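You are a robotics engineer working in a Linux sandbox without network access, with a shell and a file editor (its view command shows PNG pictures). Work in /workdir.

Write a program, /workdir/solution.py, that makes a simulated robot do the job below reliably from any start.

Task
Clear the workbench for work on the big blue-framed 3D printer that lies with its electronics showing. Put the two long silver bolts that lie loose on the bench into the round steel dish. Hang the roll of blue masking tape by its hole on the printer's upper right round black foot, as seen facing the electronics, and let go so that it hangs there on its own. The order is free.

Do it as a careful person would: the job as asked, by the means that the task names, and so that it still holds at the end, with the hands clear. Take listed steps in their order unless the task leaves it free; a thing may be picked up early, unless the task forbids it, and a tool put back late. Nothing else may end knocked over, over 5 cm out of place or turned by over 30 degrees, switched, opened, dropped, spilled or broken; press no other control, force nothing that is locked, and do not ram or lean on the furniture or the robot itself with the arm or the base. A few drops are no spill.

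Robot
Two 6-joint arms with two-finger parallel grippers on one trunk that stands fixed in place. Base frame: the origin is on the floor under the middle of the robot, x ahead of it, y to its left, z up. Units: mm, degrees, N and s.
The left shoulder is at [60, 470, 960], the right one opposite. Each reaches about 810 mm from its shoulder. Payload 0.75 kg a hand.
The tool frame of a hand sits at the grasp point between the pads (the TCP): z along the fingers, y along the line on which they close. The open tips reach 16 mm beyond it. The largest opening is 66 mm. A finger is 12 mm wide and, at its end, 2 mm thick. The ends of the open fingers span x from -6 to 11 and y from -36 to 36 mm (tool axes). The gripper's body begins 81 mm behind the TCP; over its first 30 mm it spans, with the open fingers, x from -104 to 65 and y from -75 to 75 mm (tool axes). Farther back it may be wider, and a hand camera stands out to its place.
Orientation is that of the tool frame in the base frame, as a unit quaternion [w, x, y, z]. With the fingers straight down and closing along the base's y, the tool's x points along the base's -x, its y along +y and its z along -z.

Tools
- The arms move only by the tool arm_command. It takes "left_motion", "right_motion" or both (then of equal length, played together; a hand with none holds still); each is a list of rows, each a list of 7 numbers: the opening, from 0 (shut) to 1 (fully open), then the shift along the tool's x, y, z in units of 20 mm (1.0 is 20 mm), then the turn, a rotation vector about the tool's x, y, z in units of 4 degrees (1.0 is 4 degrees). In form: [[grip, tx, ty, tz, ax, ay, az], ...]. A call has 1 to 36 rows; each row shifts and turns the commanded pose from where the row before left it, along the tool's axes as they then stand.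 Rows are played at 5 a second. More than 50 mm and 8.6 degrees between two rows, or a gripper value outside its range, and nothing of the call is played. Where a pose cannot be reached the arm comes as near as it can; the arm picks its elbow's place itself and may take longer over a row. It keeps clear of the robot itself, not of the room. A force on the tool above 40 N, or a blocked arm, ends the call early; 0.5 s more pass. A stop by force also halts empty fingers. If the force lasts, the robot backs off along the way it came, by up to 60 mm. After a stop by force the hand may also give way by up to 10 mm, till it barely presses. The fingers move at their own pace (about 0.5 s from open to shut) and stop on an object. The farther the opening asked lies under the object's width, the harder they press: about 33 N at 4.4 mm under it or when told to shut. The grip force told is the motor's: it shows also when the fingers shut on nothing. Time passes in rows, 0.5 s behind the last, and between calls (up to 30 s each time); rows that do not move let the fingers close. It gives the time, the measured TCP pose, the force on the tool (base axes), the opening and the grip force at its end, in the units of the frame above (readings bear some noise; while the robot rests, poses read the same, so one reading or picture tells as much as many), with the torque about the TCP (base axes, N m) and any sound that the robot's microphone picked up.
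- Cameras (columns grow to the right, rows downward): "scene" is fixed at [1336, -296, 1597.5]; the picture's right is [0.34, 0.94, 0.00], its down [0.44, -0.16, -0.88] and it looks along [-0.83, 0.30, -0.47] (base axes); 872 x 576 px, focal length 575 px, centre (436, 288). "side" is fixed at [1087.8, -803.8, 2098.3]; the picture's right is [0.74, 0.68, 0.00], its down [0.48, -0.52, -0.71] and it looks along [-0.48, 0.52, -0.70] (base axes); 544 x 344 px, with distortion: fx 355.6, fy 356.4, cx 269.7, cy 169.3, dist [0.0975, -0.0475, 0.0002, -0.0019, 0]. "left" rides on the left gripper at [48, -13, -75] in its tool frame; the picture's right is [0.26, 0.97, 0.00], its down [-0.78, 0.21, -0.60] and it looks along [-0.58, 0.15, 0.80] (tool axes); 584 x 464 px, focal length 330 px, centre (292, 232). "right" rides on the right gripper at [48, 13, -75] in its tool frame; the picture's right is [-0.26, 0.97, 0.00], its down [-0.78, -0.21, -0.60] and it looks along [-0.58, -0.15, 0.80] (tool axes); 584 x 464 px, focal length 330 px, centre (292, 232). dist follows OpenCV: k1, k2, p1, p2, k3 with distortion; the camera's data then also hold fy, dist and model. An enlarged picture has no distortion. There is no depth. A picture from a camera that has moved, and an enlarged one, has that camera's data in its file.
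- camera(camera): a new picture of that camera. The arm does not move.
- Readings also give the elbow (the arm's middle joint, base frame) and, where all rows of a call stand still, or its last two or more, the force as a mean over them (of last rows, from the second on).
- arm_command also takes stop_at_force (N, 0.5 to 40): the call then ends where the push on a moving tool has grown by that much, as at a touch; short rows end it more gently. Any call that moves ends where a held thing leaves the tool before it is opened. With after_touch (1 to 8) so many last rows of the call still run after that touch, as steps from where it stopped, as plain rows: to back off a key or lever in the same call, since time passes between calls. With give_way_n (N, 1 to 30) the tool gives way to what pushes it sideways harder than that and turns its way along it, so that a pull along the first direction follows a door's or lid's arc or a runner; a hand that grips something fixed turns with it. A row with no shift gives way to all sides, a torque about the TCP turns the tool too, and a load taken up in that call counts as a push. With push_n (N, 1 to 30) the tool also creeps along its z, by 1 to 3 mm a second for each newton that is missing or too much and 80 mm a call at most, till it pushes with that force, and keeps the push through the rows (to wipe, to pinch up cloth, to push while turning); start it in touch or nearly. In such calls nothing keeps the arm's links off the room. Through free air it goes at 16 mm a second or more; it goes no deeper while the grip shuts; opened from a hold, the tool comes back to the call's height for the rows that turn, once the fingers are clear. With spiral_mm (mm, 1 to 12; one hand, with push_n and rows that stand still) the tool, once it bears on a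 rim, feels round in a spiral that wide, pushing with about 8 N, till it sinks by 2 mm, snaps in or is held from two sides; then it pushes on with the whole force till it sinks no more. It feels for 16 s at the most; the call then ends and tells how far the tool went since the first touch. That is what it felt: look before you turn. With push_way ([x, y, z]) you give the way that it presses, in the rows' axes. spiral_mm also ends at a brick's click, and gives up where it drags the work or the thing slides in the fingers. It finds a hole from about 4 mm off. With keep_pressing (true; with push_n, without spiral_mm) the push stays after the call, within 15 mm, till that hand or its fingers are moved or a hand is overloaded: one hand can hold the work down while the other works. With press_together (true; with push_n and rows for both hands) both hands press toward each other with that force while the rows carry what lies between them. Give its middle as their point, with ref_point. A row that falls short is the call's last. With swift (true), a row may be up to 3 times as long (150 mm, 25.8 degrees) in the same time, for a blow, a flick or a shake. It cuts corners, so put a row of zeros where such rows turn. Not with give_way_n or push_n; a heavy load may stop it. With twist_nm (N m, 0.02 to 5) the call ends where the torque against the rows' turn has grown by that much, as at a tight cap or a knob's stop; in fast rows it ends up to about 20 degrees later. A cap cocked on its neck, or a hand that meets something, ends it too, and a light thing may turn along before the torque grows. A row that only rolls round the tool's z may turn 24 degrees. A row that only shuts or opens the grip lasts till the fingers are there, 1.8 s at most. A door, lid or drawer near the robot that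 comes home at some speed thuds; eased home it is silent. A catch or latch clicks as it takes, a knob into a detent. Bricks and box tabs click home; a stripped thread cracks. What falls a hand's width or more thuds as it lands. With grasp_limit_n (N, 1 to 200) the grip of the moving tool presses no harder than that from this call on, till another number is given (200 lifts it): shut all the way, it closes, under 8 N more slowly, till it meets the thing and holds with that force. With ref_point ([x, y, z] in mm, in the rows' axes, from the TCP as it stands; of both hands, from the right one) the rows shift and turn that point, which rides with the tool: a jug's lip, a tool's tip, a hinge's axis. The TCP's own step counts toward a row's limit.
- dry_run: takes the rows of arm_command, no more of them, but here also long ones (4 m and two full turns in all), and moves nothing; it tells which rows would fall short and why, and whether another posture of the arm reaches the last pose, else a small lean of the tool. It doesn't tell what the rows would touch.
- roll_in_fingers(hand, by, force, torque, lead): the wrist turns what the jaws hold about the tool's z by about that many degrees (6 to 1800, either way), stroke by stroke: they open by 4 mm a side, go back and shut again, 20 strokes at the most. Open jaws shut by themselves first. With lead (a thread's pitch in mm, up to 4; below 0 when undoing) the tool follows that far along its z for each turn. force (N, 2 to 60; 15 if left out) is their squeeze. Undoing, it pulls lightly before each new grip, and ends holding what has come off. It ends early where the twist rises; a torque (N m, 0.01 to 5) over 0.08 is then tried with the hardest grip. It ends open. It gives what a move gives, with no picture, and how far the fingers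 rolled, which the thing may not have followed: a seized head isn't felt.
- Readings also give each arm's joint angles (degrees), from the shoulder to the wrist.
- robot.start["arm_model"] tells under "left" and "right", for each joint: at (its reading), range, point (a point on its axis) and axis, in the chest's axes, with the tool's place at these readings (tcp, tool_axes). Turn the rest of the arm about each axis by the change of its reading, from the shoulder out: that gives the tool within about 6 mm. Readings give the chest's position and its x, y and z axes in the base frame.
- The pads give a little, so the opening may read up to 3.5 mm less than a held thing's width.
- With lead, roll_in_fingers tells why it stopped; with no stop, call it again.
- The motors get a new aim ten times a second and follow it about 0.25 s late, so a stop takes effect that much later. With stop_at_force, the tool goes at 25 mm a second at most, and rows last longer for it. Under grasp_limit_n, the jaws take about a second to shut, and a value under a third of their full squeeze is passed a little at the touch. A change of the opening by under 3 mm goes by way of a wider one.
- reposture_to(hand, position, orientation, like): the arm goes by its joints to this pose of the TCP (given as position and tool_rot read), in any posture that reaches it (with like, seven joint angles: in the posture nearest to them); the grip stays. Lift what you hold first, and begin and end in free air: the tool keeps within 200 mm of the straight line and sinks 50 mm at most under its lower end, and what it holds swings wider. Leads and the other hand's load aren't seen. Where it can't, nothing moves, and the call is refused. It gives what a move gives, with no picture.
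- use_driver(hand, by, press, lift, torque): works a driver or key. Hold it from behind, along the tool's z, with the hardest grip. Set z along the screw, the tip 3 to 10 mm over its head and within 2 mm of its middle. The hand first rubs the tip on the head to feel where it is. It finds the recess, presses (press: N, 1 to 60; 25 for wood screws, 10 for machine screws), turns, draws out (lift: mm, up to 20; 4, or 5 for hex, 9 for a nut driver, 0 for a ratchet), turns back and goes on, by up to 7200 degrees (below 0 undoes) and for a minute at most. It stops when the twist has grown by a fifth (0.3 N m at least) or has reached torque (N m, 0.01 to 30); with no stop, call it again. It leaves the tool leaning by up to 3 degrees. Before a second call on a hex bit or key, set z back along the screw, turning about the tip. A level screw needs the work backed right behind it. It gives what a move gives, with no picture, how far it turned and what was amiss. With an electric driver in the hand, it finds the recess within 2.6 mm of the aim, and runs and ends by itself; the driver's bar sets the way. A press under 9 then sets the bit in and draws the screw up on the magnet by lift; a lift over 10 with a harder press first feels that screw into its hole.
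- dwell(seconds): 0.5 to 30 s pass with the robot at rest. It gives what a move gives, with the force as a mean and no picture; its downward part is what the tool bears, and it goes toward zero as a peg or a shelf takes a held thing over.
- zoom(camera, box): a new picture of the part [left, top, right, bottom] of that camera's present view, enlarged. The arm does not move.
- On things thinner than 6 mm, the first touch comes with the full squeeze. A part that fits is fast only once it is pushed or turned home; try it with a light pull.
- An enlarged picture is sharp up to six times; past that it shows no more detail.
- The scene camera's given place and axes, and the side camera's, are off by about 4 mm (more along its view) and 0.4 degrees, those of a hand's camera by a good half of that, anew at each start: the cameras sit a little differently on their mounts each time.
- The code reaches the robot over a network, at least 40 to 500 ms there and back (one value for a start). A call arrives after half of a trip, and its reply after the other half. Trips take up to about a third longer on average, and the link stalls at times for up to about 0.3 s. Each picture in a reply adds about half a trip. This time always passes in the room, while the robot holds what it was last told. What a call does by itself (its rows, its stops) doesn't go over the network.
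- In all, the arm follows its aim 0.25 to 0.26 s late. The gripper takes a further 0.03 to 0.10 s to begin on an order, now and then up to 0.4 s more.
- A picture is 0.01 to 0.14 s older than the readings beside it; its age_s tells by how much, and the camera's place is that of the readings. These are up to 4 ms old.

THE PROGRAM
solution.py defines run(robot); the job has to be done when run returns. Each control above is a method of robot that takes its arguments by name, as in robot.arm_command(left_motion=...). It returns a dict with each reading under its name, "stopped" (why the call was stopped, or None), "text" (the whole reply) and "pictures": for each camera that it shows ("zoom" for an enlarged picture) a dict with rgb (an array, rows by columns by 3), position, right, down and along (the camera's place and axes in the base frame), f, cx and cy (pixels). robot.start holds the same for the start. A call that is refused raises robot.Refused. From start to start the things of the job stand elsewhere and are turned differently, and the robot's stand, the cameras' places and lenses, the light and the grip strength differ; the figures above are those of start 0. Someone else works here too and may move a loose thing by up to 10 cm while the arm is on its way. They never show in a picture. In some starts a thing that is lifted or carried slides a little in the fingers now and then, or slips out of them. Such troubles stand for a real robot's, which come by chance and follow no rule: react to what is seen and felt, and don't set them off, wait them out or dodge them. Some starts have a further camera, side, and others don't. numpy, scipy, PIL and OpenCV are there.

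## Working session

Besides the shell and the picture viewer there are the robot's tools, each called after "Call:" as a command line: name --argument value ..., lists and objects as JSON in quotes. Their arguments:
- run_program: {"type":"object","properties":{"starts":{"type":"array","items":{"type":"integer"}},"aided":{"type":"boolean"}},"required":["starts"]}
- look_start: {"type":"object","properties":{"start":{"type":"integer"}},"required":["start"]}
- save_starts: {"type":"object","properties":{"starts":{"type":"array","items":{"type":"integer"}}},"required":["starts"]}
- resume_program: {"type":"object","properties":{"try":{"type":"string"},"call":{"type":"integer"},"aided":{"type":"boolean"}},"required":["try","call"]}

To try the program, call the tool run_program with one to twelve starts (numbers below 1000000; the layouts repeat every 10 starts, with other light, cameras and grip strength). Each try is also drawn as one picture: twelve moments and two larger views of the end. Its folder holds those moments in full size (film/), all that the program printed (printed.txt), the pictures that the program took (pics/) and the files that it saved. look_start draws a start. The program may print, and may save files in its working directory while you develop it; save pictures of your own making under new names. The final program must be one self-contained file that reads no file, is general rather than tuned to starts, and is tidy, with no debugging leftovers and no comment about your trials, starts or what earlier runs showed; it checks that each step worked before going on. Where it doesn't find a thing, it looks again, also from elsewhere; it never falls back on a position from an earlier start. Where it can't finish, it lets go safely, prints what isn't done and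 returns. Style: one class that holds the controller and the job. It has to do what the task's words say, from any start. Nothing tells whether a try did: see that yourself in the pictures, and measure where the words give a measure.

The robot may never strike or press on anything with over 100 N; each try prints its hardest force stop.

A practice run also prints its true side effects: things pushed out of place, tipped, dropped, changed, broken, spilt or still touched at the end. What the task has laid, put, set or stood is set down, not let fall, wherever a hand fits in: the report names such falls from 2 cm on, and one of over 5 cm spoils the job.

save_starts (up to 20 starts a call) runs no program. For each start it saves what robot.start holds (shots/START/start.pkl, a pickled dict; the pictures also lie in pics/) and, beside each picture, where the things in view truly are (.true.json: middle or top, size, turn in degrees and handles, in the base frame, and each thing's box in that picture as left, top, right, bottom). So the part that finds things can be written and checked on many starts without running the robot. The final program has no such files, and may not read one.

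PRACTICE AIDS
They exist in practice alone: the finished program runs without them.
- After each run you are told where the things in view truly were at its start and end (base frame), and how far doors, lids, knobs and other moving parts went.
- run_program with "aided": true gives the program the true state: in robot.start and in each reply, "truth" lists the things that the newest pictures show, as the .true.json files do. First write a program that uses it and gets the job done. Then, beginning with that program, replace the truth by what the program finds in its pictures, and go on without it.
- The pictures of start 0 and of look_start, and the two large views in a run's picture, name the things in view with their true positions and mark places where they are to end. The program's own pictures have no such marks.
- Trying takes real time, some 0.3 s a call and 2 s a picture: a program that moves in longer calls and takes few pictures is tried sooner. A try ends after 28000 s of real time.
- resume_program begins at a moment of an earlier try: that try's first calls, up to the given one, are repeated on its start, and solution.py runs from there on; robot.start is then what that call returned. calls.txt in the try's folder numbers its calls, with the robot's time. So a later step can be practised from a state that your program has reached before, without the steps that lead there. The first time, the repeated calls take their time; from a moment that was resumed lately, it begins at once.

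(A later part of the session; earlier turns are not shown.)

View /workdir/pics/v1.png

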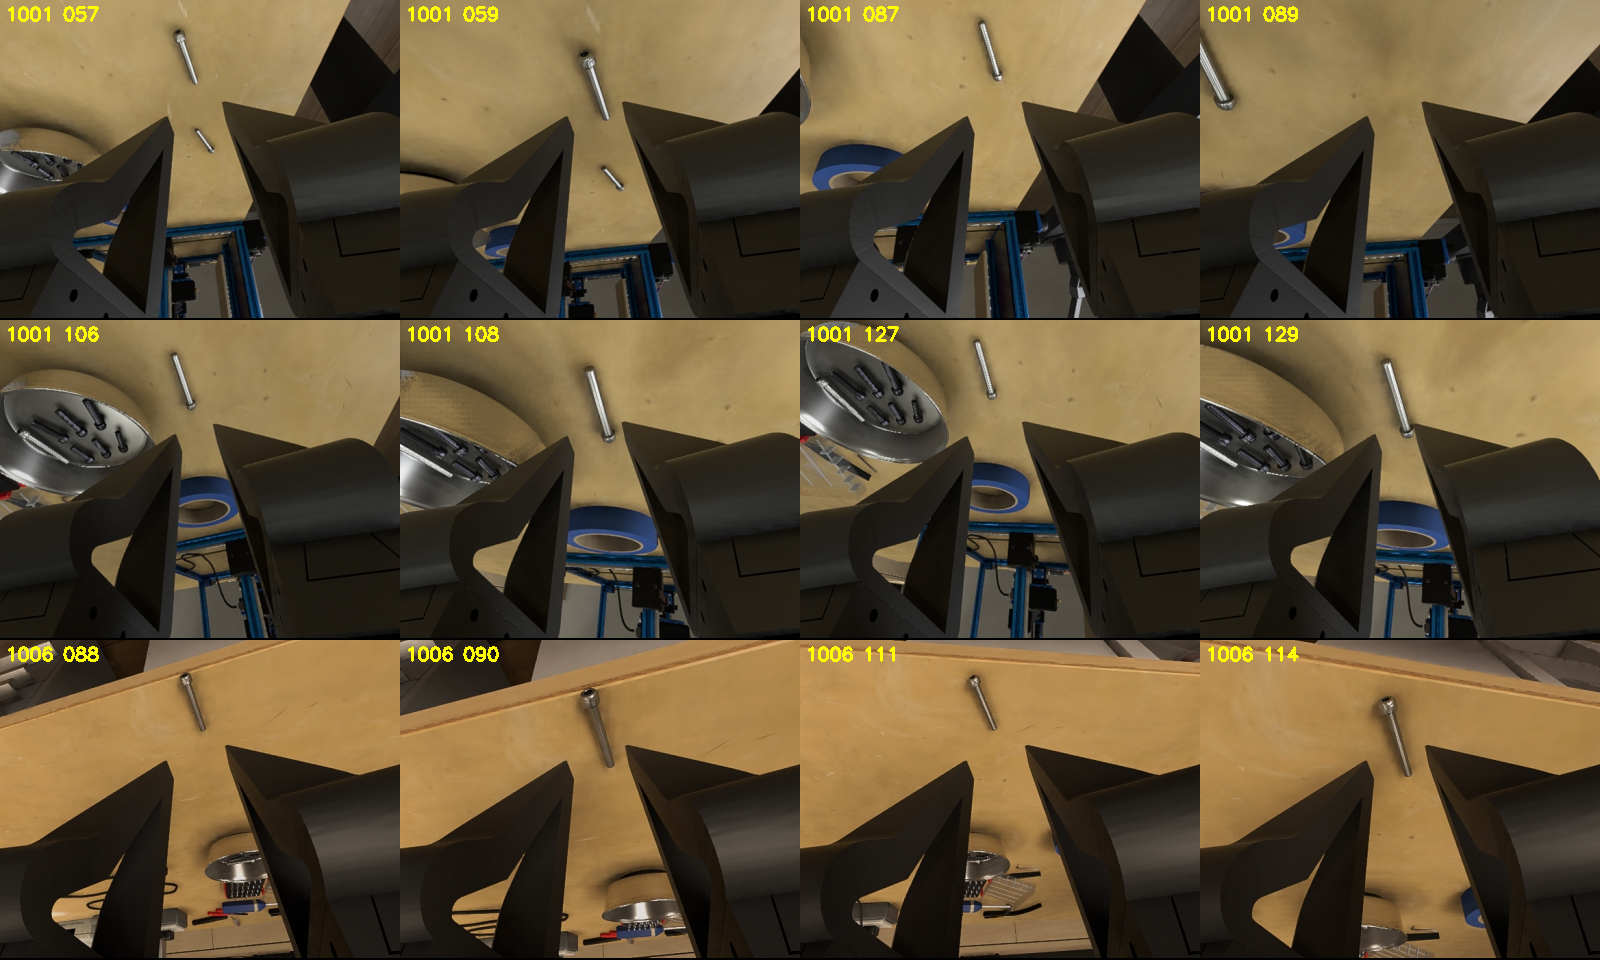

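View /workdir/pics/v2.png

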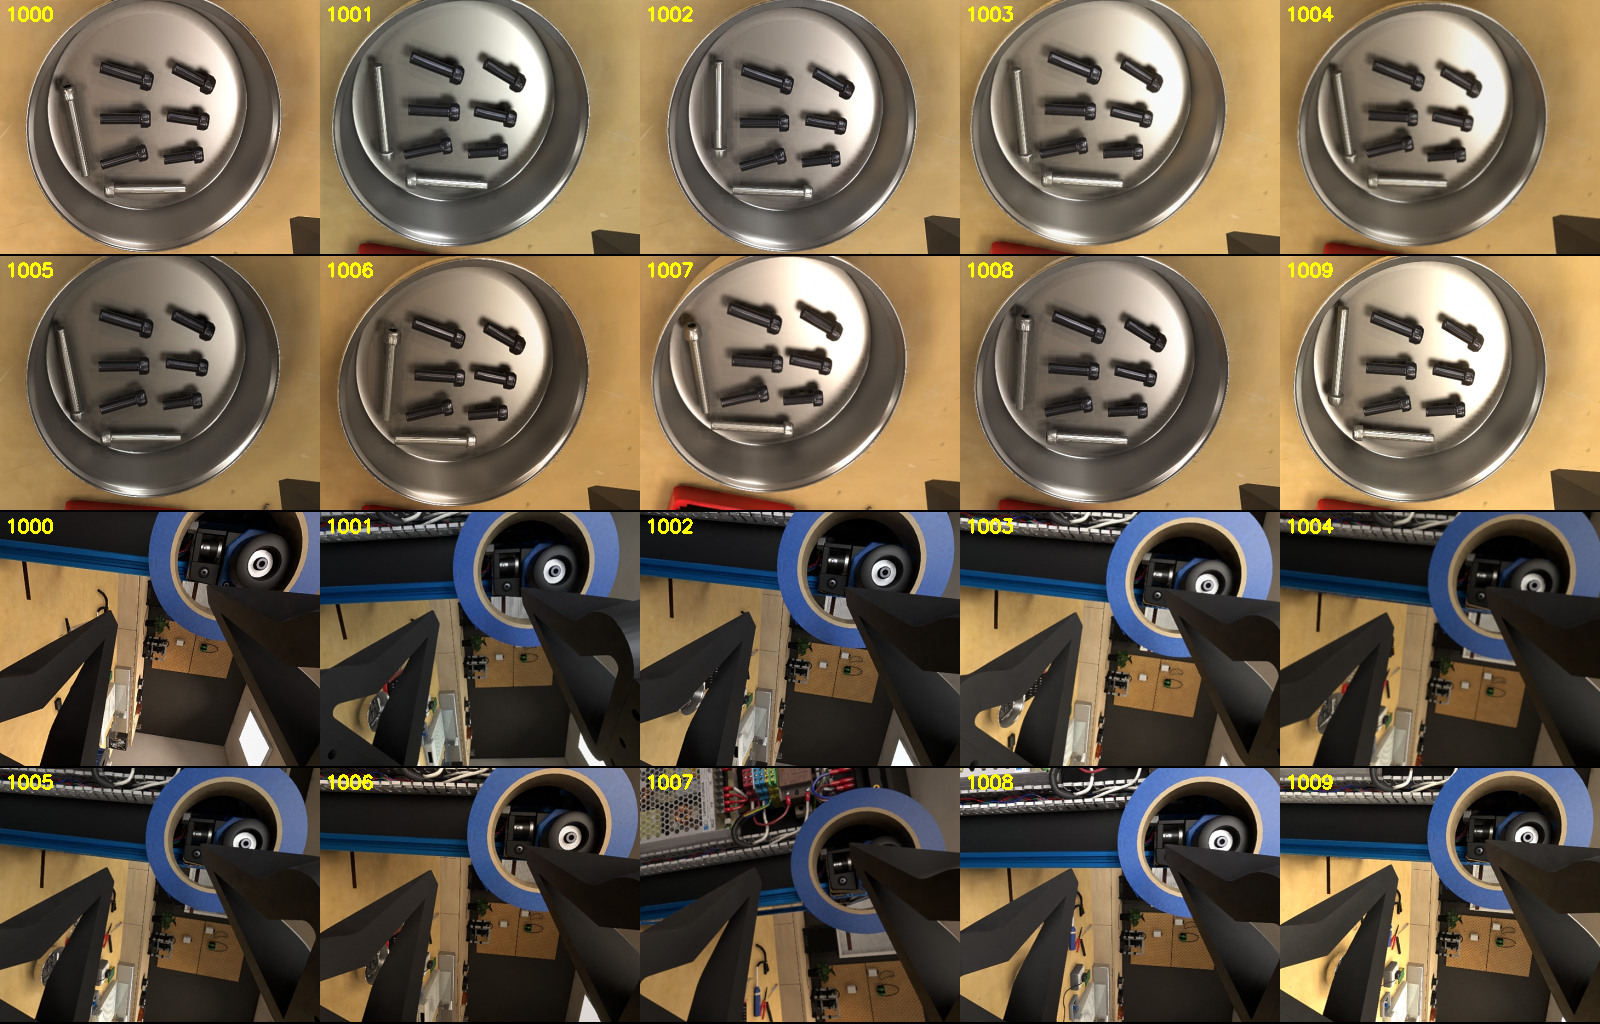

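Call:
run_program --starts '[2010,2111,2212,2313,2414,2515,2616,2717,2818,2919,3027,3135]'

```text
start 2010: the program ran to its end; ended at 270 s after 138 calls; force stops 0; side effects: none; picture: runs/019_start2010/film.png
truly, at the start (base frame, mm): 40 mm M5 bolt middle [569.0, -456.0, 849.0], turned 25.0 degrees; bolt dish middle [610.0, -280.0, 866.0], turned -90.0 degrees; 40 mm M5 bolt middle [384.0, -249.0, 849.0], turned 63.0 degrees; masking tape middle [570.0, -100.0, 857.0], turned -90.0 degrees; jumper bag middle [393.0, 683.0, 848.0], turned -90.0 degrees; hex driver middle [527.0, 692.0, 856.0], turned 10.0 degrees; precision screwdriver middle [471.0, 635.0, 853.0], turned -39.0 degrees; hex driver middle [652.0, 725.0, 855.0], turned -4.0 degrees
truly, at the end (base frame, mm): 40 mm M5 bolt middle [615.0, -316.0, 863.0], turned 10.0 degrees; bolt dish middle [609.0, -280.0, 866.0], turned -91.0 degrees; 40 mm M5 bolt middle [645.0, -280.0, 863.0], turned 91.0 degrees; masking tape middle [287.0, 92.0, 1261.0], turned -97.0 degrees; jumper bag middle [393.0, 683.0, 848.0], turned -90.0 degrees; hex driver middle [527.0, 692.0, 856.0], turned 10.0 degrees; precision screwdriver middle [471.0, 635.0, 853.0], turned -39.0 degrees; hex driver middle [652.0, 725.0, 855.0], turned -4.0 degrees
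truly, parts that move: belt end turns from 0 (shut) to 85 (open) degrees: -0 at the start, -0 to -0 on the way, -0 at the end; tweezers leg turns from 0 (shut) to 4 (open) degrees: -0 at the start, -0 to -0 on the way, -0 at the end; bit case lid turns from 0 (shut) to 163 (open) degrees: 163 at the start, 163 to 163 on the way, 163 at the end; belt end turns from 0 (shut) to 85 (open) degrees: -0 at the start, -0 to -0 on the way, -0 at the end; belt end turns from 0 (shut) to 85 (open) degrees: -0 at the start, -0 to -0 on the way, -0 at the end; upper right motor pulley turns from 0 (shut) to 360 (open) degrees: -0 at the start, -0 to -0 on the way, -0 at the end; printer power switch turns from -11 (shut) to 11 (open) degrees: -11 at the start, -11 to -11 on the way, -11 at the end; print head slides from -160 (shut) to 110 (open) mm: 0 at the start, 0 to 0 on the way, 0 at the end
Done: both bolts lie in the dish and the tape hangs on the foot.

start 2111: the program ran to its end; ended at 307 s after 161 calls; force stops 0; side effects: none; picture: runs/019_start2111/film.png
truly, at the start (base frame, mm): 40 mm M5 bolt middle [456.0, -329.0, 849.0], turned 104.0 degrees; bolt dish middle [610.0, -230.0, 866.0], turned -90.0 degrees; 40 mm M5 bolt middle [443.0, -224.0, 849.0], turned -67.0 degrees; masking tape middle [570.0, -50.0, 857.0], turned -90.0 degrees; jumper bag middle [393.0, 733.0, 848.0], turned -90.0 degrees; belt end middle [519.0, 635.0, 909.0], turned to 0.0 degrees (shut 0.0, open 85.0); precision screwdriver middle [471.0, 685.0, 853.0], turned -39.0 degrees; hex driver middle [527.0, 742.0, 856.0], turned 10.0 degrees; hex driver middle [652.0, 775.0, 855.0], turned -4.0 degrees; 3D printer middle [531.0, 350.0, 1066.0], turned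 -90.0 degrees
truly, at the end (base frame, mm): 40 mm M5 bolt middle [618.0, -267.0, 861.0], turned 10.0 degrees; bolt dish middle [610.0, -231.0, 866.0], turned -90.0 degrees; 40 mm M5 bolt middle [644.0, -233.0, 862.0], turned -86.0 degrees; masking tape middle [285.0, 141.0, 1261.0], turned -103.0 degrees; jumper bag middle [393.0, 733.0, 848.0], turned -90.0 degrees; belt end middle [519.0, 635.0, 909.0], turned to 0.0 degrees (shut 0.0, open 85.0); precision screwdriver middle [471.0, 685.0, 853.0], turned -39.0 degrees; hex driver middle [527.0, 742.0, 856.0], turned 10.0 degrees; hex driver middle [652.0, 775.0, 855.0], turned -4.0 degrees; 3D printer middle [531.0, 350.0, 1066.0], turned -90.0 degrees
truly, parts that move: belt end turns from 0 (shut) to 85 (open) degrees: 0 at the start, 0 to 0 on the way, 0 at the end; belt end turns from 0 (shut) to 85 (open) degrees: -0 at the start, -0 to -0 on the way, -0 at the end; belt end turns from 0 (shut) to 85 (open) degrees: -0 at the start, -0 to -0 on the way, -0 at the end; belt end turns from 0 (shut) to 85 (open) degrees: 0 at the start, 0 to 0 on the way, 0 at the end; tweezers leg turns from 0 (shut) to 4 (open) degrees: -0 at the start, -0 to -0 on the way, -0 at the end; upper right motor pulley turns from 0 (shut) to 360 (open) degrees: -0 at the start, -0 to -0 on the way, -0 at the end; bit case lid turns from 0 (shut) to 163 (open) degrees: 163 at the start, 163 to 163 on the way, 163 at the end; print head slides from -160 (shut) to 110 (open) mm: 0 at the start, 0 to 0 on the way, 0 at the end
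Interrupted: stopped in row 11 (right hand): the held thing left the tool; the commanded pose is now the measured one
Interrupted: stopped in row 13 (right hand): the held thing left the tool; the commanded pose is now the measured one
Done: both bolts lie in the dish and the tape hangs on the foot.

start 2212: the program ran to its end; ended at 238 s after 122 calls; force stops 0; side effects: none; picture: runs/019_start2212/film.png
truly, at the start (base frame, mm): 40 mm M5 bolt middle [579.0, -413.0, 849.0], turned -117.0 degrees; bolt dish middle [610.0, -280.0, 866.0], turned -90.0 degrees; 40 mm M5 bolt middle [385.0, -239.0, 849.0], turned 175.0 degrees; masking tape middle [570.0, -100.0, 857.0], turned -90.0 degrees; rubber foot middle [288.0, 508.0, 1281.0], turned -90.0 degrees; jumper bag middle [393.0, 683.0, 848.0], turned -90.0 degrees; hex driver middle [527.0, 692.0, 856.0], turned 10.0 degrees; precision screwdriver middle [471.0, 635.0, 853.0], turned -39.0 degrees; belt end middle [519.0, 585.0, 909.0], turned to 0.0 degrees (shut 0.0, open 85.0); hex driver middle [652.0, 725.0, 855.0], turned -4.0 degrees
truly, at the end (base frame, mm): 40 mm M5 bolt middle [647.0, -284.0, 863.0], turned -89.0 degrees; bolt dish middle [610.0, -281.0, 866.0], turned -90.0 degrees; 40 mm M5 bolt middle [615.0, -320.0, 863.0], turned -171.0 degrees; masking tape middle [287.0, 91.0, 1261.0], turned -96.0 degrees; rubber foot middle [288.0, 508.0, 1281.0], turned -90.0 degrees; jumper bag middle [393.0, 683.0, 848.0], turned -90.0 degrees; hex driver middle [527.0, 692.0, 856.0], turned 10.0 degrees; precision screwdriver middle [471.0, 635.0, 853.0], turned -39.0 degrees; belt end middle [519.0, 585.0, 909.0], turned to 0.0 degrees (shut 0.0, open 85.0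); hex driver middle [652.0, 725.0, 855.0], turned -4.0 degrees
truly, parts that move: belt end turns from 0 (shut) to 85 (open) degrees: 0 at the start, 0 to 0 on the way, 0 at the end; belt end turns from 0 (shut) to 85 (open) degrees: -0 at the start, -0 to -0 on the way, -0 at the end; belt end turns from 0 (shut) to 85 (open) degrees: -0 at the start, -0 to -0 on the way, -0 at the end; belt end turns from 0 (shut) to 85 (open) degrees: 0 at the start, 0 to 0 on the way, 0 at the end; upper right motor pulley turns from 0 (shut) to 360 (open) degrees: -0 at the start, -0 to -0 on the way, -0 at the end; printer power switch turns from -11 (shut) to 11 (open) degrees: -11 at the start, -11 to -11 on the way, -11 at the end; tweezers leg turns from 0 (shut) to 4 (open) degrees: -0 at the start, -0 to -0 on the way, -0 at the end; bit case lid turns from 0 (shut) to 163 (open) degrees: 163 at the start, 163 to 163 on the way, 163 at the end
Done: both bolts lie in the dish and the tape hangs on the foot.

start 2313: the program ran to its end; ended at 233 s after 121 calls; force stops 0; side effects: none; picture: runs/019_start2313/film.png
truly, at the start (base frame, mm): 40 mm M5 bolt middle [539.0, -350.0, 849.0], turned 150.0 degrees; bolt dish middle [610.0, -230.0, 866.0], turned -90.0 degrees; 40 mm M5 bolt middle [401.0, -176.0, 849.0], turned -49.0 degrees; masking tape middle [570.0, -50.0, 857.0], turned -90.0 degrees; rubber foot middle [288.0, 558.0, 1281.0], turned -90.0 degrees; jumper bag middle [393.0, 733.0, 848.0], turned -90.0 degrees; belt end middle [519.0, 635.0, 909.0], turned to 0.0 degrees (shut 0.0, open 85.0); precision screwdriver middle [471.0, 685.0, 853.0], turned -39.0 degrees; hex driver middle [527.0, 742.0, 856.0], turned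 10.0 degrees; rubber foot middle [288.0, 558.0, 868.0], turned -90.0 degrees; hex driver middle [652.0, 775.0, 855.0], turned -4.0 degrees; stepper driver middle [334.0, 396.0, 1139.0], turned -90.0 degrees; stepper driver middle [334.0, 396.0, 1123.0], turned -90.0 degrees; stepper driver middle [334.0, 396.0, 1108.0], turned -90.0 degrees; stepper driver middle [334.0, 396.0, 1092.0], turned -90.0 degrees; stepper driver middle [334.0, 396.0, 1077.0], turned -90.0 degrees
truly, at the end (base frame, mm): 40 mm M5 bolt middle [647.0, -236.0, 863.0], turned -91.0 degrees; bolt dish middle [610.0, -231.0, 866.0], turned -90.0 degrees; 40 mm M5 bolt middle [617.0, -268.0, 863.0], turned 10.0 degrees; masking tape middle [287.0, 142.0, 1262.0], turned -95.0 degrees; rubber foot middle [288.0, 558.0, 1281.0], turned -90.0 degrees; jumper bag middle [393.0, 733.0, 848.0], turned -90.0 degrees; belt end middle [519.0, 635.0, 909.0], turned to 0.0 degrees (shut 0.0, open 85.0); precision screwdriver middle [471.0, 685.0, 853.0], turned -39.0 degrees; hex driver middle [527.0, 742.0, 856.0], turned 10.0 degrees; rubber foot middle [288.0, 558.0, 868.0], turned -90.0 degrees; hex driver middle [652.0, 775.0, 855.0], turned -4.0 degrees; stepper driver middle [334.0, 396.0, 1139.0], turned -90.0 degrees; stepper driver middle [334.0, 396.0, 1123.0], turned -90.0 degrees; stepper driver middle [334.0, 396.0, 1108.0], turned -90.0 degrees; stepper driver middle [334.0, 396.0, 1092.0], turned -90.0 degrees; stepper driver middle [334.0, 396.0, 1077.0], turned -90.0 degrees
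truly, parts that move: belt end turns from 0 (shut) to 85 (open) degrees: 0 at the start, 0 to 0 on the way, 0 at the end; belt end turns from 0 (shut) to 85 (open) degrees: -0 at the start, -0 to -0 on the way, -0 at the end; belt end turns from 0 (shut) to 85 (open) degrees: 0 at the start, 0 to 0 on the way, 0 at the end; belt end turns from 0 (shut) to 85 (open) degrees: -0 at the start, -0 to -0 on the way, -0 at the end; tweezers leg turns from 0 (shut) to 4 (open) degrees: -0 at the start, -0 to -0 on the way, -0 at the end; printer power switch turns from -11 (shut) to 11 (open) degrees: -11 at the start, -11 to -11 on the way, -11 at the end; upper right motor pulley turns from 0 (shut) to 360 (open) degrees: -0 at the start, -0 to -0 on the way, -0 at the end; bit case lid turns from 0 (shut) to 163 (open) degrees: 163 at the start, 163 to 163 on the way, 163 at the end
Done: both bolts lie in the dish and the tape hangs on the foot.

start 2414: the program ran to its end; ended at 298 s after 153 calls; force stops 0; side effects: none; picture: runs/019_start2414/film.png
truly, at the start (base frame, mm): 40 mm M5 bolt middle [420.0, -283.0, 849.0], turned 86.0 degrees; bolt dish middle [610.0, -230.0, 866.0], turned -90.0 degrees; 40 mm M5 bolt middle [458.0, -166.0, 849.0], turned -132.0 degrees; masking tape middle [570.0, -50.0, 857.0], turned -90.0 degrees; rubber foot middle [288.0, 558.0, 1281.0], turned -90.0 degrees; jumper bag middle [393.0, 733.0, 848.0], turned -90.0 degrees; belt end middle [519.0, 635.0, 909.0], turned to 0.0 degrees (shut 0.0, open 85.0); precision screwdriver middle [471.0, 685.0, 853.0], turned -39.0 degrees; hex driver middle [527.0, 742.0, 856.0], turned 10.0 degrees; terminal cover middle [335.0, 428.0, 1156.0], turned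 -90.0 degrees; rubber foot middle [288.0, 558.0, 868.0], turned -90.0 degrees; stepper driver middle [334.0, 396.0, 1139.0], turned -90.0 degrees; stepper driver middle [334.0, 396.0, 1123.0], turned -90.0 degrees; hex driver middle [652.0, 775.0, 855.0], turned -4.0 degrees; stepper driver middle [334.0, 396.0, 1108.0], turned -90.0 degrees; stepper driver middle [334.0, 396.0, 1092.0], turned -90.0 degrees
truly, at the end (base frame, mm): 40 mm M5 bolt middle [645.0, -231.0, 863.0], turned 89.0 degrees; bolt dish middle [610.0, -230.0, 866.0], turned -90.0 degrees; 40 mm M5 bolt middle [611.0, -268.0, 862.0], turned 1.0 degrees; masking tape middle [285.0, 142.0, 1261.0], turned -95.0 degrees; rubber foot middle [288.0, 558.0, 1281.0], turned -90.0 degrees; jumper bag middle [393.0, 733.0, 848.0], turned -90.0 degrees; belt end middle [519.0, 635.0, 909.0], turned to 0.0 degrees (shut 0.0, open 85.0); precision screwdriver middle [471.0, 685.0, 853.0], turned -39.0 degrees; hex driver middle [527.0, 742.0, 856.0], turned 10.0 degrees; terminal cover middle [335.0, 428.0, 1156.0], turned -90.0 degrees; rubber foot middle [288.0, 558.0, 868.0], turned -90.0 degrees; stepper driver middle [334.0, 396.0, 1139.0], turned -90.0 degrees; stepper driver middle [334.0, 396.0, 1123.0], turned -90.0 degrees; hex driver middle [652.0, 775.0, 855.0], turned -4.0 degrees; stepper driver middle [334.0, 396.0, 1108.0], turned -90.0 degrees; stepper driver middle [334.0, 396.0, 1092.0], turned -90.0 degrees
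truly, parts that move: belt end turns from 0 (shut) to 85 (open) degrees: 0 at the start, 0 to 0 on the way, 0 at the end; tweezers leg turns from 0 (shut) to 4 (open) degrees: -0 at the start, -0 to -0 on the way, -0 at the end; belt end turns from 0 (shut) to 85 (open) degrees: -0 at the start, -0 to -0 on the way, -0 at the end; belt end turns from 0 (shut) to 85 (open) degrees: -0 at the start, -0 to -0 on the way, -0 at the end; belt end turns from 0 (shut) to 85 (open) degrees: 0 at the start, 0 to 0 on the way, 0 at the end; printer power switch turns from -11 (shut) to 11 (open) degrees: -11 at the start, -11 to -11 on the way, -11 at the end; upper right motor pulley turns from 0 (shut) to 360 (open) degrees: -0 at the start, -0 to -0 on the way, -0 at the end; bit case lid turns from 0 (shut) to 163 (open) degrees: 163 at the start, 163 to 163 on the way, 163 at the end
Interrupted: stopped in row 9 (right hand): the held thing left the tool; the commanded pose is now the measured one
Done: both bolts lie in the dish and the tape hangs on the foot.

start 2515: the program ran to its end; ended at 274 s after 126 calls; force stops 0; side effects: none; picture: runs/019_start2515/film.png
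truly, at the start (base frame, mm): 40 mm M5 bolt middle [475.0, -329.0, 849.0], turned 76.0 degrees; bolt dish middle [660.0, -280.0, 866.0], turned -90.0 degrees; 40 mm M5 bolt middle [480.0, -294.0, 849.0], turned -140.0 degrees; masking tape middle [620.0, -100.0, 857.0], turned -90.0 degrees; belt end middle [571.0, 585.0, 909.0], turned to 0.0 degrees (shut 0.0, open 85.0); precision screwdriver middle [521.0, 635.0, 853.0], turned -39.0 degrees; jumper bag middle [443.0, 683.0, 848.0], turned -90.0 degrees; hex driver middle [577.0, 692.0, 856.0], turned 10.0 degrees; hex driver middle [702.0, 725.0, 855.0], turned -4.0 degrees; 3D printer middle [581.0, 300.0, 1066.0], turned -90.0 degrees; print head middle [589.0, 271.0, 975.0], slid to -0.0 (shut -160.0, open 110.0); hex driver middle [843.0, 680.0, 858.0], turned 50.0 degrees
truly, at the end (base frame, mm): 40 mm M5 bolt middle [657.0, -315.0, 863.0], turned 1.0 degrees; bolt dish middle [659.0, -280.0, 866.0], turned -90.0 degrees; 40 mm M5 bolt middle [697.0, -282.0, 862.0], turned -89.0 degrees; masking tape middle [337.0, 93.0, 1261.0], turned -97.0 degrees; belt end middle [571.0, 585.0, 909.0], turned to 0.0 degrees (shut 0.0, open 85.0); precision screwdriver middle [521.0, 635.0, 853.0], turned -39.0 degrees; jumper bag middle [443.0, 683.0, 848.0], turned -90.0 degrees; hex driver middle [577.0, 692.0, 856.0], turned 10.0 degrees; hex driver middle [702.0, 725.0, 855.0], turned -4.0 degrees; 3D printer middle [581.0, 300.0, 1066.0], turned -90.0 degrees; print head middle [589.0, 271.0, 975.0], slid to -0.0 (shut -160.0, open 110.0); hex driver middle [843.0, 680.0, 858.0], turned 50.0 degrees
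truly, parts that move: belt end turns from 0 (shut) to 85 (open) degrees: 0 at the start, 0 to 0 on the way, 0 at the end; print head slides from -160 (shut) to 110 (open) mm: -0 at the start, -0 to -0 on the way, -0 at the end; belt end turns from 0 (shut) to 85 (open) degrees: 0 at the start, 0 to 0 on the way, 0 at the end; belt end turns from 0 (shut) to 85 (open) degrees: -0 at the start, -0 to -0 on the way, -0 at the end; belt end turns from 0 (shut) to 85 (open) degrees: -0 at the start, -0 to -0 on the way, -0 at the end; upper right motor pulley turns from 0 (shut) to 360 (open) degrees: -0 at the start, -0 to -0 on the way, 0 at the end; printer power switch turns from -11 (shut) to 11 (open) degrees: -11 at the start, -11 to -11 on the way, -11 at the end
Done: both bolts lie in the dish and the tape hangs on the foot.

start 2616: the program ran to its end; ended at 279 s after 121 calls; force stops 0; side effects: none; picture: runs/019_start2616/film.png
truly, at the start (base frame, mm): 40 mm M5 bolt middle [514.0, -337.0, 849.0], turned -112.0 degrees; bolt dish middle [610.0, -230.0, 866.0], turned -90.0 degrees; 40 mm M5 bolt middle [368.0, -238.0, 849.0], turned 3.0 degrees; masking tape middle [570.0, -50.0, 857.0], turned -90.0 degrees; belt end middle [519.0, 626.0, 1266.0], turned to 0.0 degrees (shut 0.0, open 85.0); jumper bag middle [393.0, 733.0, 848.0], turned -90.0 degrees; belt end middle [519.0, 635.0, 909.0], turned to 0.0 degrees (shut 0.0, open 85.0); precision screwdriver middle [471.0, 685.0, 853.0], turned -39.0 degrees; hex driver middle [527.0, 742.0, 856.0], turned 10.0 degrees; hex driver middle [652.0, 775.0, 855.0], turned -4.0 degrees
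truly, at the end (base frame, mm): 40 mm M5 bolt middle [599.0, -268.0, 863.0], turned 166.0 degrees; bolt dish middle [609.0, -230.0, 866.0], turned -90.0 degrees; 40 mm M5 bolt middle [645.0, -230.0, 863.0], turned 91.0 degrees; masking tape middle [287.0, 142.0, 1262.0], turned -95.0 degrees; belt end middle [519.0, 626.0, 1266.0], turned to 0.0 degrees (shut 0.0, open 85.0); jumper bag middle [393.0, 733.0, 848.0], turned -90.0 degrees; belt end middle [519.0, 635.0, 909.0], turned to 0.0 degrees (shut 0.0, open 85.0); precision screwdriver middle [471.0, 685.0, 853.0], turned -39.0 degrees; hex driver middle [527.0, 742.0, 856.0], turned 10.0 degrees; hex driver middle [652.0, 775.0, 855.0], turned -4.0 degrees
truly, parts that move: belt end turns from 0 (shut) to 85 (open) degrees: 0 at the start, 0 to 0 on the way, 0 at the end; belt end turns from 0 (shut) to 85 (open) degrees: 0 at the start, 0 to 0 on the way, 0 at the end; belt end turns from 0 (shut) to 85 (open) degrees: 0 at the start, 0 to 0 on the way, 0 at the end; belt end turns from 0 (shut) to 85 (open) degrees: -0 at the start, -0 to -0 on the way, -0 at the end; belt end turns from 0 (shut) to 85 (open) degrees: -0 at the start, -0 to -0 on the way, -0 at the end; upper right motor pulley turns from 0 (shut) to 360 (open) degrees: -0 at the start, -0 to -0 on the way, -0 at the end; printer power switch turns from -11 (shut) to 11 (open) degrees: -11 at the start, -11 to -11 on the way, -11 at the end; tweezers leg turns from 0 (shut) to 4 (open) degrees: -0 at the start, -0 to -0 on the way, -0 at the end
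Done: both bolts lie in the dish and the tape hangs on the foot.

start 2717: the program ran to its end; ended at 270 s after 150 calls; force stops 0; side effects: none; picture: runs/019_start2717/film.png
truly, at the start (base frame, mm): 40 mm M5 bolt middle [487.0, -319.0, 849.0], turned 179.0 degrees; bolt dish middle [660.0, -180.0, 866.0], turned -90.0 degrees; 40 mm M5 bolt middle [450.0, -211.0, 849.0], turned 40.0 degrees; masking tape middle [620.0, 0.0, 857.0], turned -90.0 degrees; rubber foot middle [338.0, 608.0, 1281.0], turned -90.0 degrees; jumper bag middle [443.0, 783.0, 848.0], turned -90.0 degrees; belt end middle [569.0, 685.0, 909.0], turned to 0.0 degrees (shut 0.0, open 85.0); precision screwdriver middle [521.0, 735.0, 853.0], turned -39.0 degrees; rubber foot middle [338.0, 608.0, 868.0], turned -90.0 degrees; stepper driver middle [384.0, 446.0, 1139.0], turned -90.0 degrees; stepper driver middle [384.0, 446.0, 1123.0], turned -90.0 degrees; hex driver middle [577.0, 792.0, 856.0], turned 10.0 degrees; stepper driver middle [384.0, 446.0, 1108.0], turned -90.0 degrees; stepper driver middle [384.0, 446.0, 1092.0], turned -90.0 degrees; stepper driver middle [384.0, 446.0, 1077.0], turned -90.0 degrees; stepper driver middle [384.0, 446.0, 1062.0], turned -90.0 degrees
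truly, at the end (base frame, mm): 40 mm M5 bolt middle [690.0, -183.0, 862.0], turned -90.0 degrees; bolt dish middle [660.0, -180.0, 866.0], turned -89.0 degrees; 40 mm M5 bolt middle [658.0, -219.0, 862.0], turned -4.0 degrees; masking tape middle [337.0, 191.0, 1261.0], turned -92.0 degrees; rubber foot middle [338.0, 608.0, 1281.0], turned -90.0 degrees; jumper bag middle [443.0, 783.0, 848.0], turned -90.0 degrees; belt end middle [569.0, 685.0, 909.0], turned to 0.0 degrees (shut 0.0, open 85.0); precision screwdriver middle [521.0, 735.0, 853.0], turned -39.0 degrees; rubber foot middle [338.0, 608.0, 868.0], turned -90.0 degrees; stepper driver middle [384.0, 446.0, 1139.0], turned -90.0 degrees; stepper driver middle [384.0, 446.0, 1123.0], turned -90.0 degrees; hex driver middle [577.0, 792.0, 856.0], turned 10.0 degrees; stepper driver middle [384.0, 446.0, 1108.0], turned -90.0 degrees; stepper driver middle [384.0, 446.0, 1092.0], turned -90.0 degrees; stepper driver middle [384.0, 446.0, 1077.0], turned -90.0 degrees; stepper driver middle [384.0, 446.0, 1062.0], turned -90.0 degrees
truly, parts that move: belt end turns from 0 (shut) to 85 (open) degrees: 0 at the start, 0 to 0 on the way, 0 at the end; belt end turns from 0 (shut) to 85 (open) degrees: -0 at the start, -0 to -0 on the way, -0 at the end; belt end turns from 0 (shut) to 85 (open) degrees: -0 at the start, -0 to -0 on the way, -0 at the end; belt end turns from 0 (shut) to 85 (open) degrees: 0 at the start, 0 to 0 on the way, 0 at the end; printer power switch turns from -11 (shut) to 11 (open) degrees: -11 at the start, -11 to -11 on the way, -11 at the end; upper right motor pulley turns from 0 (shut) to 360 (open) degrees: -0 at the start, -0 to -0 on the way, -0 at the end; wireless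 antenna turns from 0 (shut) to 90 (open) degrees: 0 at the start, 0 to 0 on the way, 0 at the end; tweezers leg turns from 0 (shut) to 4 (open) degrees: -0 at the start, -0 to -0 on the way, -0 at the end
Interrupted: stopped in row 11 (right hand): the held thing left the tool; the commanded pose is now the measured one
Done: both bolts lie in the dish and the tape hangs on the foot.

start 2818: the program ran to its end; ended at 260 s after 122 calls; force stops 0; side effects: none; picture: runs/019_start2818/film.png
truly, at the start (base frame, mm): 40 mm M5 bolt middle [490.0, -424.0, 849.0], turned -52.0 degrees; bolt dish middle [610.0, -230.0, 866.0], turned -90.0 degrees; 40 mm M5 bolt middle [407.0, -138.0, 849.0], turned 116.0 degrees; masking tape middle [570.0, -50.0, 857.0], turned -90.0 degrees; jumper bag middle [393.0, 733.0, 848.0], turned -90.0 degrees; belt end middle [519.0, 635.0, 909.0], turned to 0.0 degrees (shut 0.0, open 85.0); precision screwdriver middle [471.0, 685.0, 853.0], turned -39.0 degrees; hex driver middle [527.0, 742.0, 856.0], turned 10.0 degrees; hex driver middle [652.0, 775.0, 855.0], turned -4.0 degrees
truly, at the end (base frame, mm): 40 mm M5 bolt middle [646.0, -231.0, 863.0], turned 91.0 degrees; bolt dish middle [610.0, -230.0, 866.0], turned -90.0 degrees; 40 mm M5 bolt middle [609.0, -264.0, 863.0], turned -2.0 degrees; masking tape middle [287.0, 141.0, 1262.0], turned -94.0 degrees; jumper bag middle [393.0, 733.0, 848.0], turned -90.0 degrees; belt end middle [519.0, 635.0, 909.0], turned to 0.0 degrees (shut 0.0, open 85.0); precision screwdriver middle [471.0, 685.0, 853.0], turned -39.0 degrees; hex driver middle [527.0, 742.0, 856.0], turned 10.0 degrees; hex driver middle [652.0, 775.0, 855.0], turned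 -4.0 degrees
truly, parts that move: belt end turns from 0 (shut) to 85 (open) degrees: 0 at the start, 0 to 0 on the way, 0 at the end; belt end turns from 0 (shut) to 85 (open) degrees: -0 at the start, -0 to -0 on the way, -0 at the end; belt end turns from 0 (shut) to 85 (open) degrees: 0 at the start, 0 to 0 on the way, 0 at the end; belt end turns from 0 (shut) to 85 (open) degrees: -0 at the start, -0 to -0 on the way, -0 at the end; upper right motor pulley turns from 0 (shut) to 360 (open) degrees: -0 at the start, -0 to -0 on the way, -0 at the end; printer power switch turns from -11 (shut) to 11 (open) degrees: -11 at the start, -11 to -11 on the way, -11 at the end; tweezers leg turns from 0 (shut) to 4 (open) degrees: -0 at the start, -0 to -0 on the way, -0 at the end; bit case lid turns from 0 (shut) to 163 (open) degrees: 163 at the start, 163 to 163 on the way, 163 at the end
Done: both bolts lie in the dish and the tape hangs on the foot.

start 2919: the program ran to its end; ended at 244 s after 123 calls; force stops 0; side effects: none; picture: runs/019_start2919/film.png
truly, at the start (base frame, mm): 40 mm M5 bolt middle [544.0, -355.0, 849.0], turned 175.0 degrees; bolt dish middle [610.0, -230.0, 866.0], turned -90.0 degrees; 40 mm M5 bolt middle [517.0, -309.0, 849.0], turned 65.0 degrees; masking tape middle [570.0, -50.0, 857.0], turned -90.0 degrees; jumper bag middle [393.0, 733.0, 848.0], turned -90.0 degrees; belt end middle [519.0, 635.0, 909.0], turned to 0.0 degrees (shut 0.0, open 85.0); precision screwdriver middle [471.0, 685.0, 853.0], turned -39.0 degrees; hex driver middle [527.0, 742.0, 856.0], turned 10.0 degrees; hex driver middle [652.0, 775.0, 855.0], turned -4.0 degrees
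truly, at the end (base frame, mm): 40 mm M5 bolt middle [647.0, -236.0, 863.0], turned -94.0 degrees; bolt dish middle [610.0, -230.0, 866.0], turned -90.0 degrees; 40 mm M5 bolt middle [609.0, -270.0, 862.0], turned -2.0 degrees; masking tape middle [282.0, 142.0, 1261.0], turned -95.0 degrees; jumper bag middle [393.0, 733.0, 848.0], turned -90.0 degrees; belt end middle [519.0, 635.0, 909.0], turned to 0.0 degrees (shut 0.0, open 85.0); precision screwdriver middle [471.0, 685.0, 853.0], turned -39.0 degrees; hex driver middle [527.0, 742.0, 856.0], turned 10.0 degrees; hex driver middle [652.0, 775.0, 855.0], turned -4.0 degrees
truly, parts that move: belt end turns from 0 (shut) to 85 (open) degrees: 0 at the start, 0 to 0 on the way, 0 at the end; belt end turns from 0 (shut) to 85 (open) degrees: -0 at the start, -0 to -0 on the way, -0 at the end; belt end turns from 0 (shut) to 85 (open) degrees: 0 at the start, 0 to 0 on the way, 0 at the end; belt end turns from 0 (shut) to 85 (open) degrees: -0 at the start, -0 to -0 on the way, -0 at the end; upper right motor pulley turns from 0 (shut) to 360 (open) degrees: -0 at the start, -0 to -0 on the way, 0 at the end; printer power switch turns from -11 (shut) to 11 (open) degrees: -11 at the start, -11 to -11 on the way, -11 at the end; tweezers leg turns from 0 (shut) to 4 (open) degrees: -0 at the start, -0 to -0 on the way, -0 at the end; bit case lid turns from 0 (shut) to 163 (open) degrees: 163 at the start, 163 to 163 on the way, 163 at the end
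Done: both bolts lie in the dish and the tape hangs on the foot.

start 3027: the program ran to its end; ended at 283 s after 140 calls; force stops 0; side effects: none; picture: runs/019_start3027/film.png
truly, at the start (base frame, mm): 40 mm M5 bolt middle [487.0, -319.0, 849.0], turned 179.0 degrees; bolt dish middle [660.0, -180.0, 866.0], turned -90.0 degrees; 40 mm M5 bolt middle [450.0, -211.0, 849.0], turned 40.0 degrees; masking tape middle [620.0, 0.0, 857.0], turned -90.0 degrees; rubber foot middle [338.0, 608.0, 1281.0], turned -90.0 degrees; jumper bag middle [443.0, 783.0, 848.0], turned -90.0 degrees; belt end middle [569.0, 685.0, 909.0], turned to 0.0 degrees (shut 0.0, open 85.0); precision screwdriver middle [521.0, 735.0, 853.0], turned -39.0 degrees; rubber foot middle [338.0, 608.0, 868.0], turned -90.0 degrees; stepper driver middle [384.0, 446.0, 1139.0], turned -90.0 degrees; stepper driver middle [384.0, 446.0, 1123.0], turned -90.0 degrees; hex driver middle [577.0, 792.0, 856.0], turned 10.0 degrees; stepper driver middle [384.0, 446.0, 1108.0], turned -90.0 degrees; stepper driver middle [384.0, 446.0, 1092.0], turned -90.0 degrees; stepper driver middle [384.0, 446.0, 1077.0], turned -90.0 degrees; stepper driver middle [384.0, 446.0, 1062.0], turned -90.0 degrees
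truly, at the end (base frame, mm): 40 mm M5 bolt middle [669.0, -216.0, 863.0], turned -157.0 degrees; bolt dish middle [660.0, -180.0, 866.0], turned -90.0 degrees; 40 mm M5 bolt middle [696.0, -178.0, 863.0], turned 90.0 degrees; masking tape middle [337.0, 191.0, 1261.0], turned -92.0 degrees; rubber foot middle [338.0, 608.0, 1281.0], turned -90.0 degrees; jumper bag middle [443.0, 783.0, 848.0], turned -90.0 degrees; belt end middle [569.0, 685.0, 909.0], turned to 0.0 degrees (shut 0.0, open 85.0); precision screwdriver middle [521.0, 735.0, 853.0], turned -39.0 degrees; rubber foot middle [338.0, 608.0, 868.0], turned -90.0 degrees; stepper driver middle [384.0, 446.0, 1139.0], turned -90.0 degrees; stepper driver middle [384.0, 446.0, 1123.0], turned -90.0 degrees; stepper driver middle [384.0, 446.0, 1108.0], turned -90.0 degrees; hex driver middle [577.0, 792.0, 856.0], turned 10.0 degrees; stepper driver middle [384.0, 446.0, 1092.0], turned -90.0 degrees; stepper driver middle [384.0, 446.0, 1077.0], turned -90.0 degrees; stepper driver middle [384.0, 446.0, 1062.0], turned -90.0 degrees
truly, parts that move: belt end turns from 0 (shut) to 85 (open) degrees: 0 at the start, 0 to 0 on the way, 0 at the end; belt end turns from 0 (shut) to 85 (open) degrees: -0 at the start, -0 to -0 on the way, -0 at the end; belt end turns from 0 (shut) to 85 (open) degrees: 0 at the start, 0 to 0 on the way, 0 at the end; belt end turns from 0 (shut) to 85 (open) degrees: -0 at the start, -0 to -0 on the way, -0 at the end; printer power switch turns from -11 (shut) to 11 (open) degrees: -11 at the start, -11 to -11 on the way, -11 at the end; upper right motor pulley turns from 0 (shut) to 360 (open) degrees: -0 at the start, -0 to -0 on the way, -0 at the end; tweezers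 leg turns from 0 (shut) to 4 (open) degrees: -0 at the start, -0 to -0 on the way, -0 at the end; bit case lid turns from 0 (shut) to 163 (open) degrees: 163 at the start, 163 to 163 on the way, 163 at the end
Interrupted: stopped in row 4 (right hand): the held thing left the tool; the commanded pose is now the measured one
Done: both bolts lie in the dish and the tape hangs on the foot.

start 3135: the program ran to its end; ended at 231 s after 121 calls; force stops 0; side effects: none; picture: runs/019_start3135/film.png
truly, at the start (base frame, mm): 40 mm M5 bolt middle [475.0, -329.0, 849.0], turned 76.0 degrees; bolt dish middle [660.0, -280.0, 866.0], turned -90.0 degrees; 40 mm M5 bolt middle [480.0, -294.0, 849.0], turned -140.0 degrees; masking tape middle [620.0, -100.0, 857.0], turned -90.0 degrees; belt end middle [571.0, 585.0, 909.0], turned to 0.0 degrees (shut 0.0, open 85.0); precision screwdriver middle [521.0, 635.0, 853.0], turned -39.0 degrees; jumper bag middle [443.0, 683.0, 848.0], turned -90.0 degrees; hex driver middle [577.0, 692.0, 856.0], turned 10.0 degrees; hex driver middle [702.0, 725.0, 855.0], turned -4.0 degrees; rubber foot middle [339.0, 509.0, 1281.0], turned -90.0 degrees; 3D printer middle [581.0, 300.0, 1066.0], turned -90.0 degrees; print head middle [589.0, 271.0, 975.0], slid to -0.0 (shut -160.0, open 110.0); hex driver middle [843.0, 680.0, 858.0], turned 50.0 degrees
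truly, at the end (base frame, mm): 40 mm M5 bolt middle [665.0, -313.0, 863.0], turned 11.0 degrees; bolt dish middle [660.0, -280.0, 866.0], turned -90.0 degrees; 40 mm M5 bolt middle [700.0, -284.0, 863.0], turned -92.0 degrees; masking tape middle [335.0, 92.0, 1261.0], turned -94.0 degrees; belt end middle [571.0, 585.0, 909.0], turned to 0.0 degrees (shut 0.0, open 85.0); precision screwdriver middle [521.0, 635.0, 853.0], turned -39.0 degrees; jumper bag middle [443.0, 683.0, 848.0], turned -90.0 degrees; hex driver middle [577.0, 692.0, 856.0], turned 10.0 degrees; hex driver middle [702.0, 725.0, 855.0], turned -4.0 degrees; rubber foot middle [339.0, 509.0, 1281.0], turned -90.0 degrees; 3D printer middle [581.0, 300.0, 1066.0], turned -90.0 degrees; print head middle [589.0, 271.0, 975.0], slid to -0.0 (shut -160.0, open 110.0); hex driver middle [843.0, 680.0, 858.0], turned 50.0 degrees
truly, parts that move: belt end turns from 0 (shut) to 85 (open) degrees: 0 at the start, 0 to 0 on the way, 0 at the end; print head slides from -160 (shut) to 110 (open) mm: -0 at the start, -0 to -0 on the way, -0 at the end; belt end turns from 0 (shut) to 85 (open) degrees: 0 at the start, 0 to 0 on the way, 0 at the end; belt end turns from 0 (shut) to 85 (open) degrees: -0 at the start, -0 to -0 on the way, -0 at the end; belt end turns from 0 (shut) to 85 (open) degrees: -0 at the start, -0 to -0 on the way, -0 at the end; upper right motor pulley turns from 0 (shut) to 360 (open) degrees: -0 at the start, -0 to -0 on the way, -0 at the end; printer power switch turns from -11 (shut) to 11 (open) degrees: -11 at the start, -11 to -11 on the way, -11 at the end
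Done: both bolts lie in the dish and the tape hangs on the foot.
```

```bash
cd /workdir/runs; cat > ../dev/hand.py <<'PY'
import cv2, numpy as np, glob, sys, os
rows=[]
for run in sys.argv[1:]:
    fs=sorted(glob.glob(f'/workdir/runs/{run}/pics/*_right.png'))[8:]
    ims=[]
    for f in fs:
        im=cv2.resize(cv2.imread(f),(146,116),interpolation=cv2.INTER_AREA); cv2.putText(im,run[-4:]+' '+os.path.basename(f)[:3],(2,12),0,0.4,(0,255,255),1); ims.append(im)
    while len(ims)%12: ims.append(np.zeros_like(ims[0]))
    rows+=[np.hstack(ims[i:i+12]) for i in range(0,len(ims),12)]
cv2.imwrite('/workdir/pics/h.png',np.vstack(rows))
PY
python3 ../dev/hand.py 019_start2111 019_start2414 019_start2717 019_start3027
```

```text
(no output)
```

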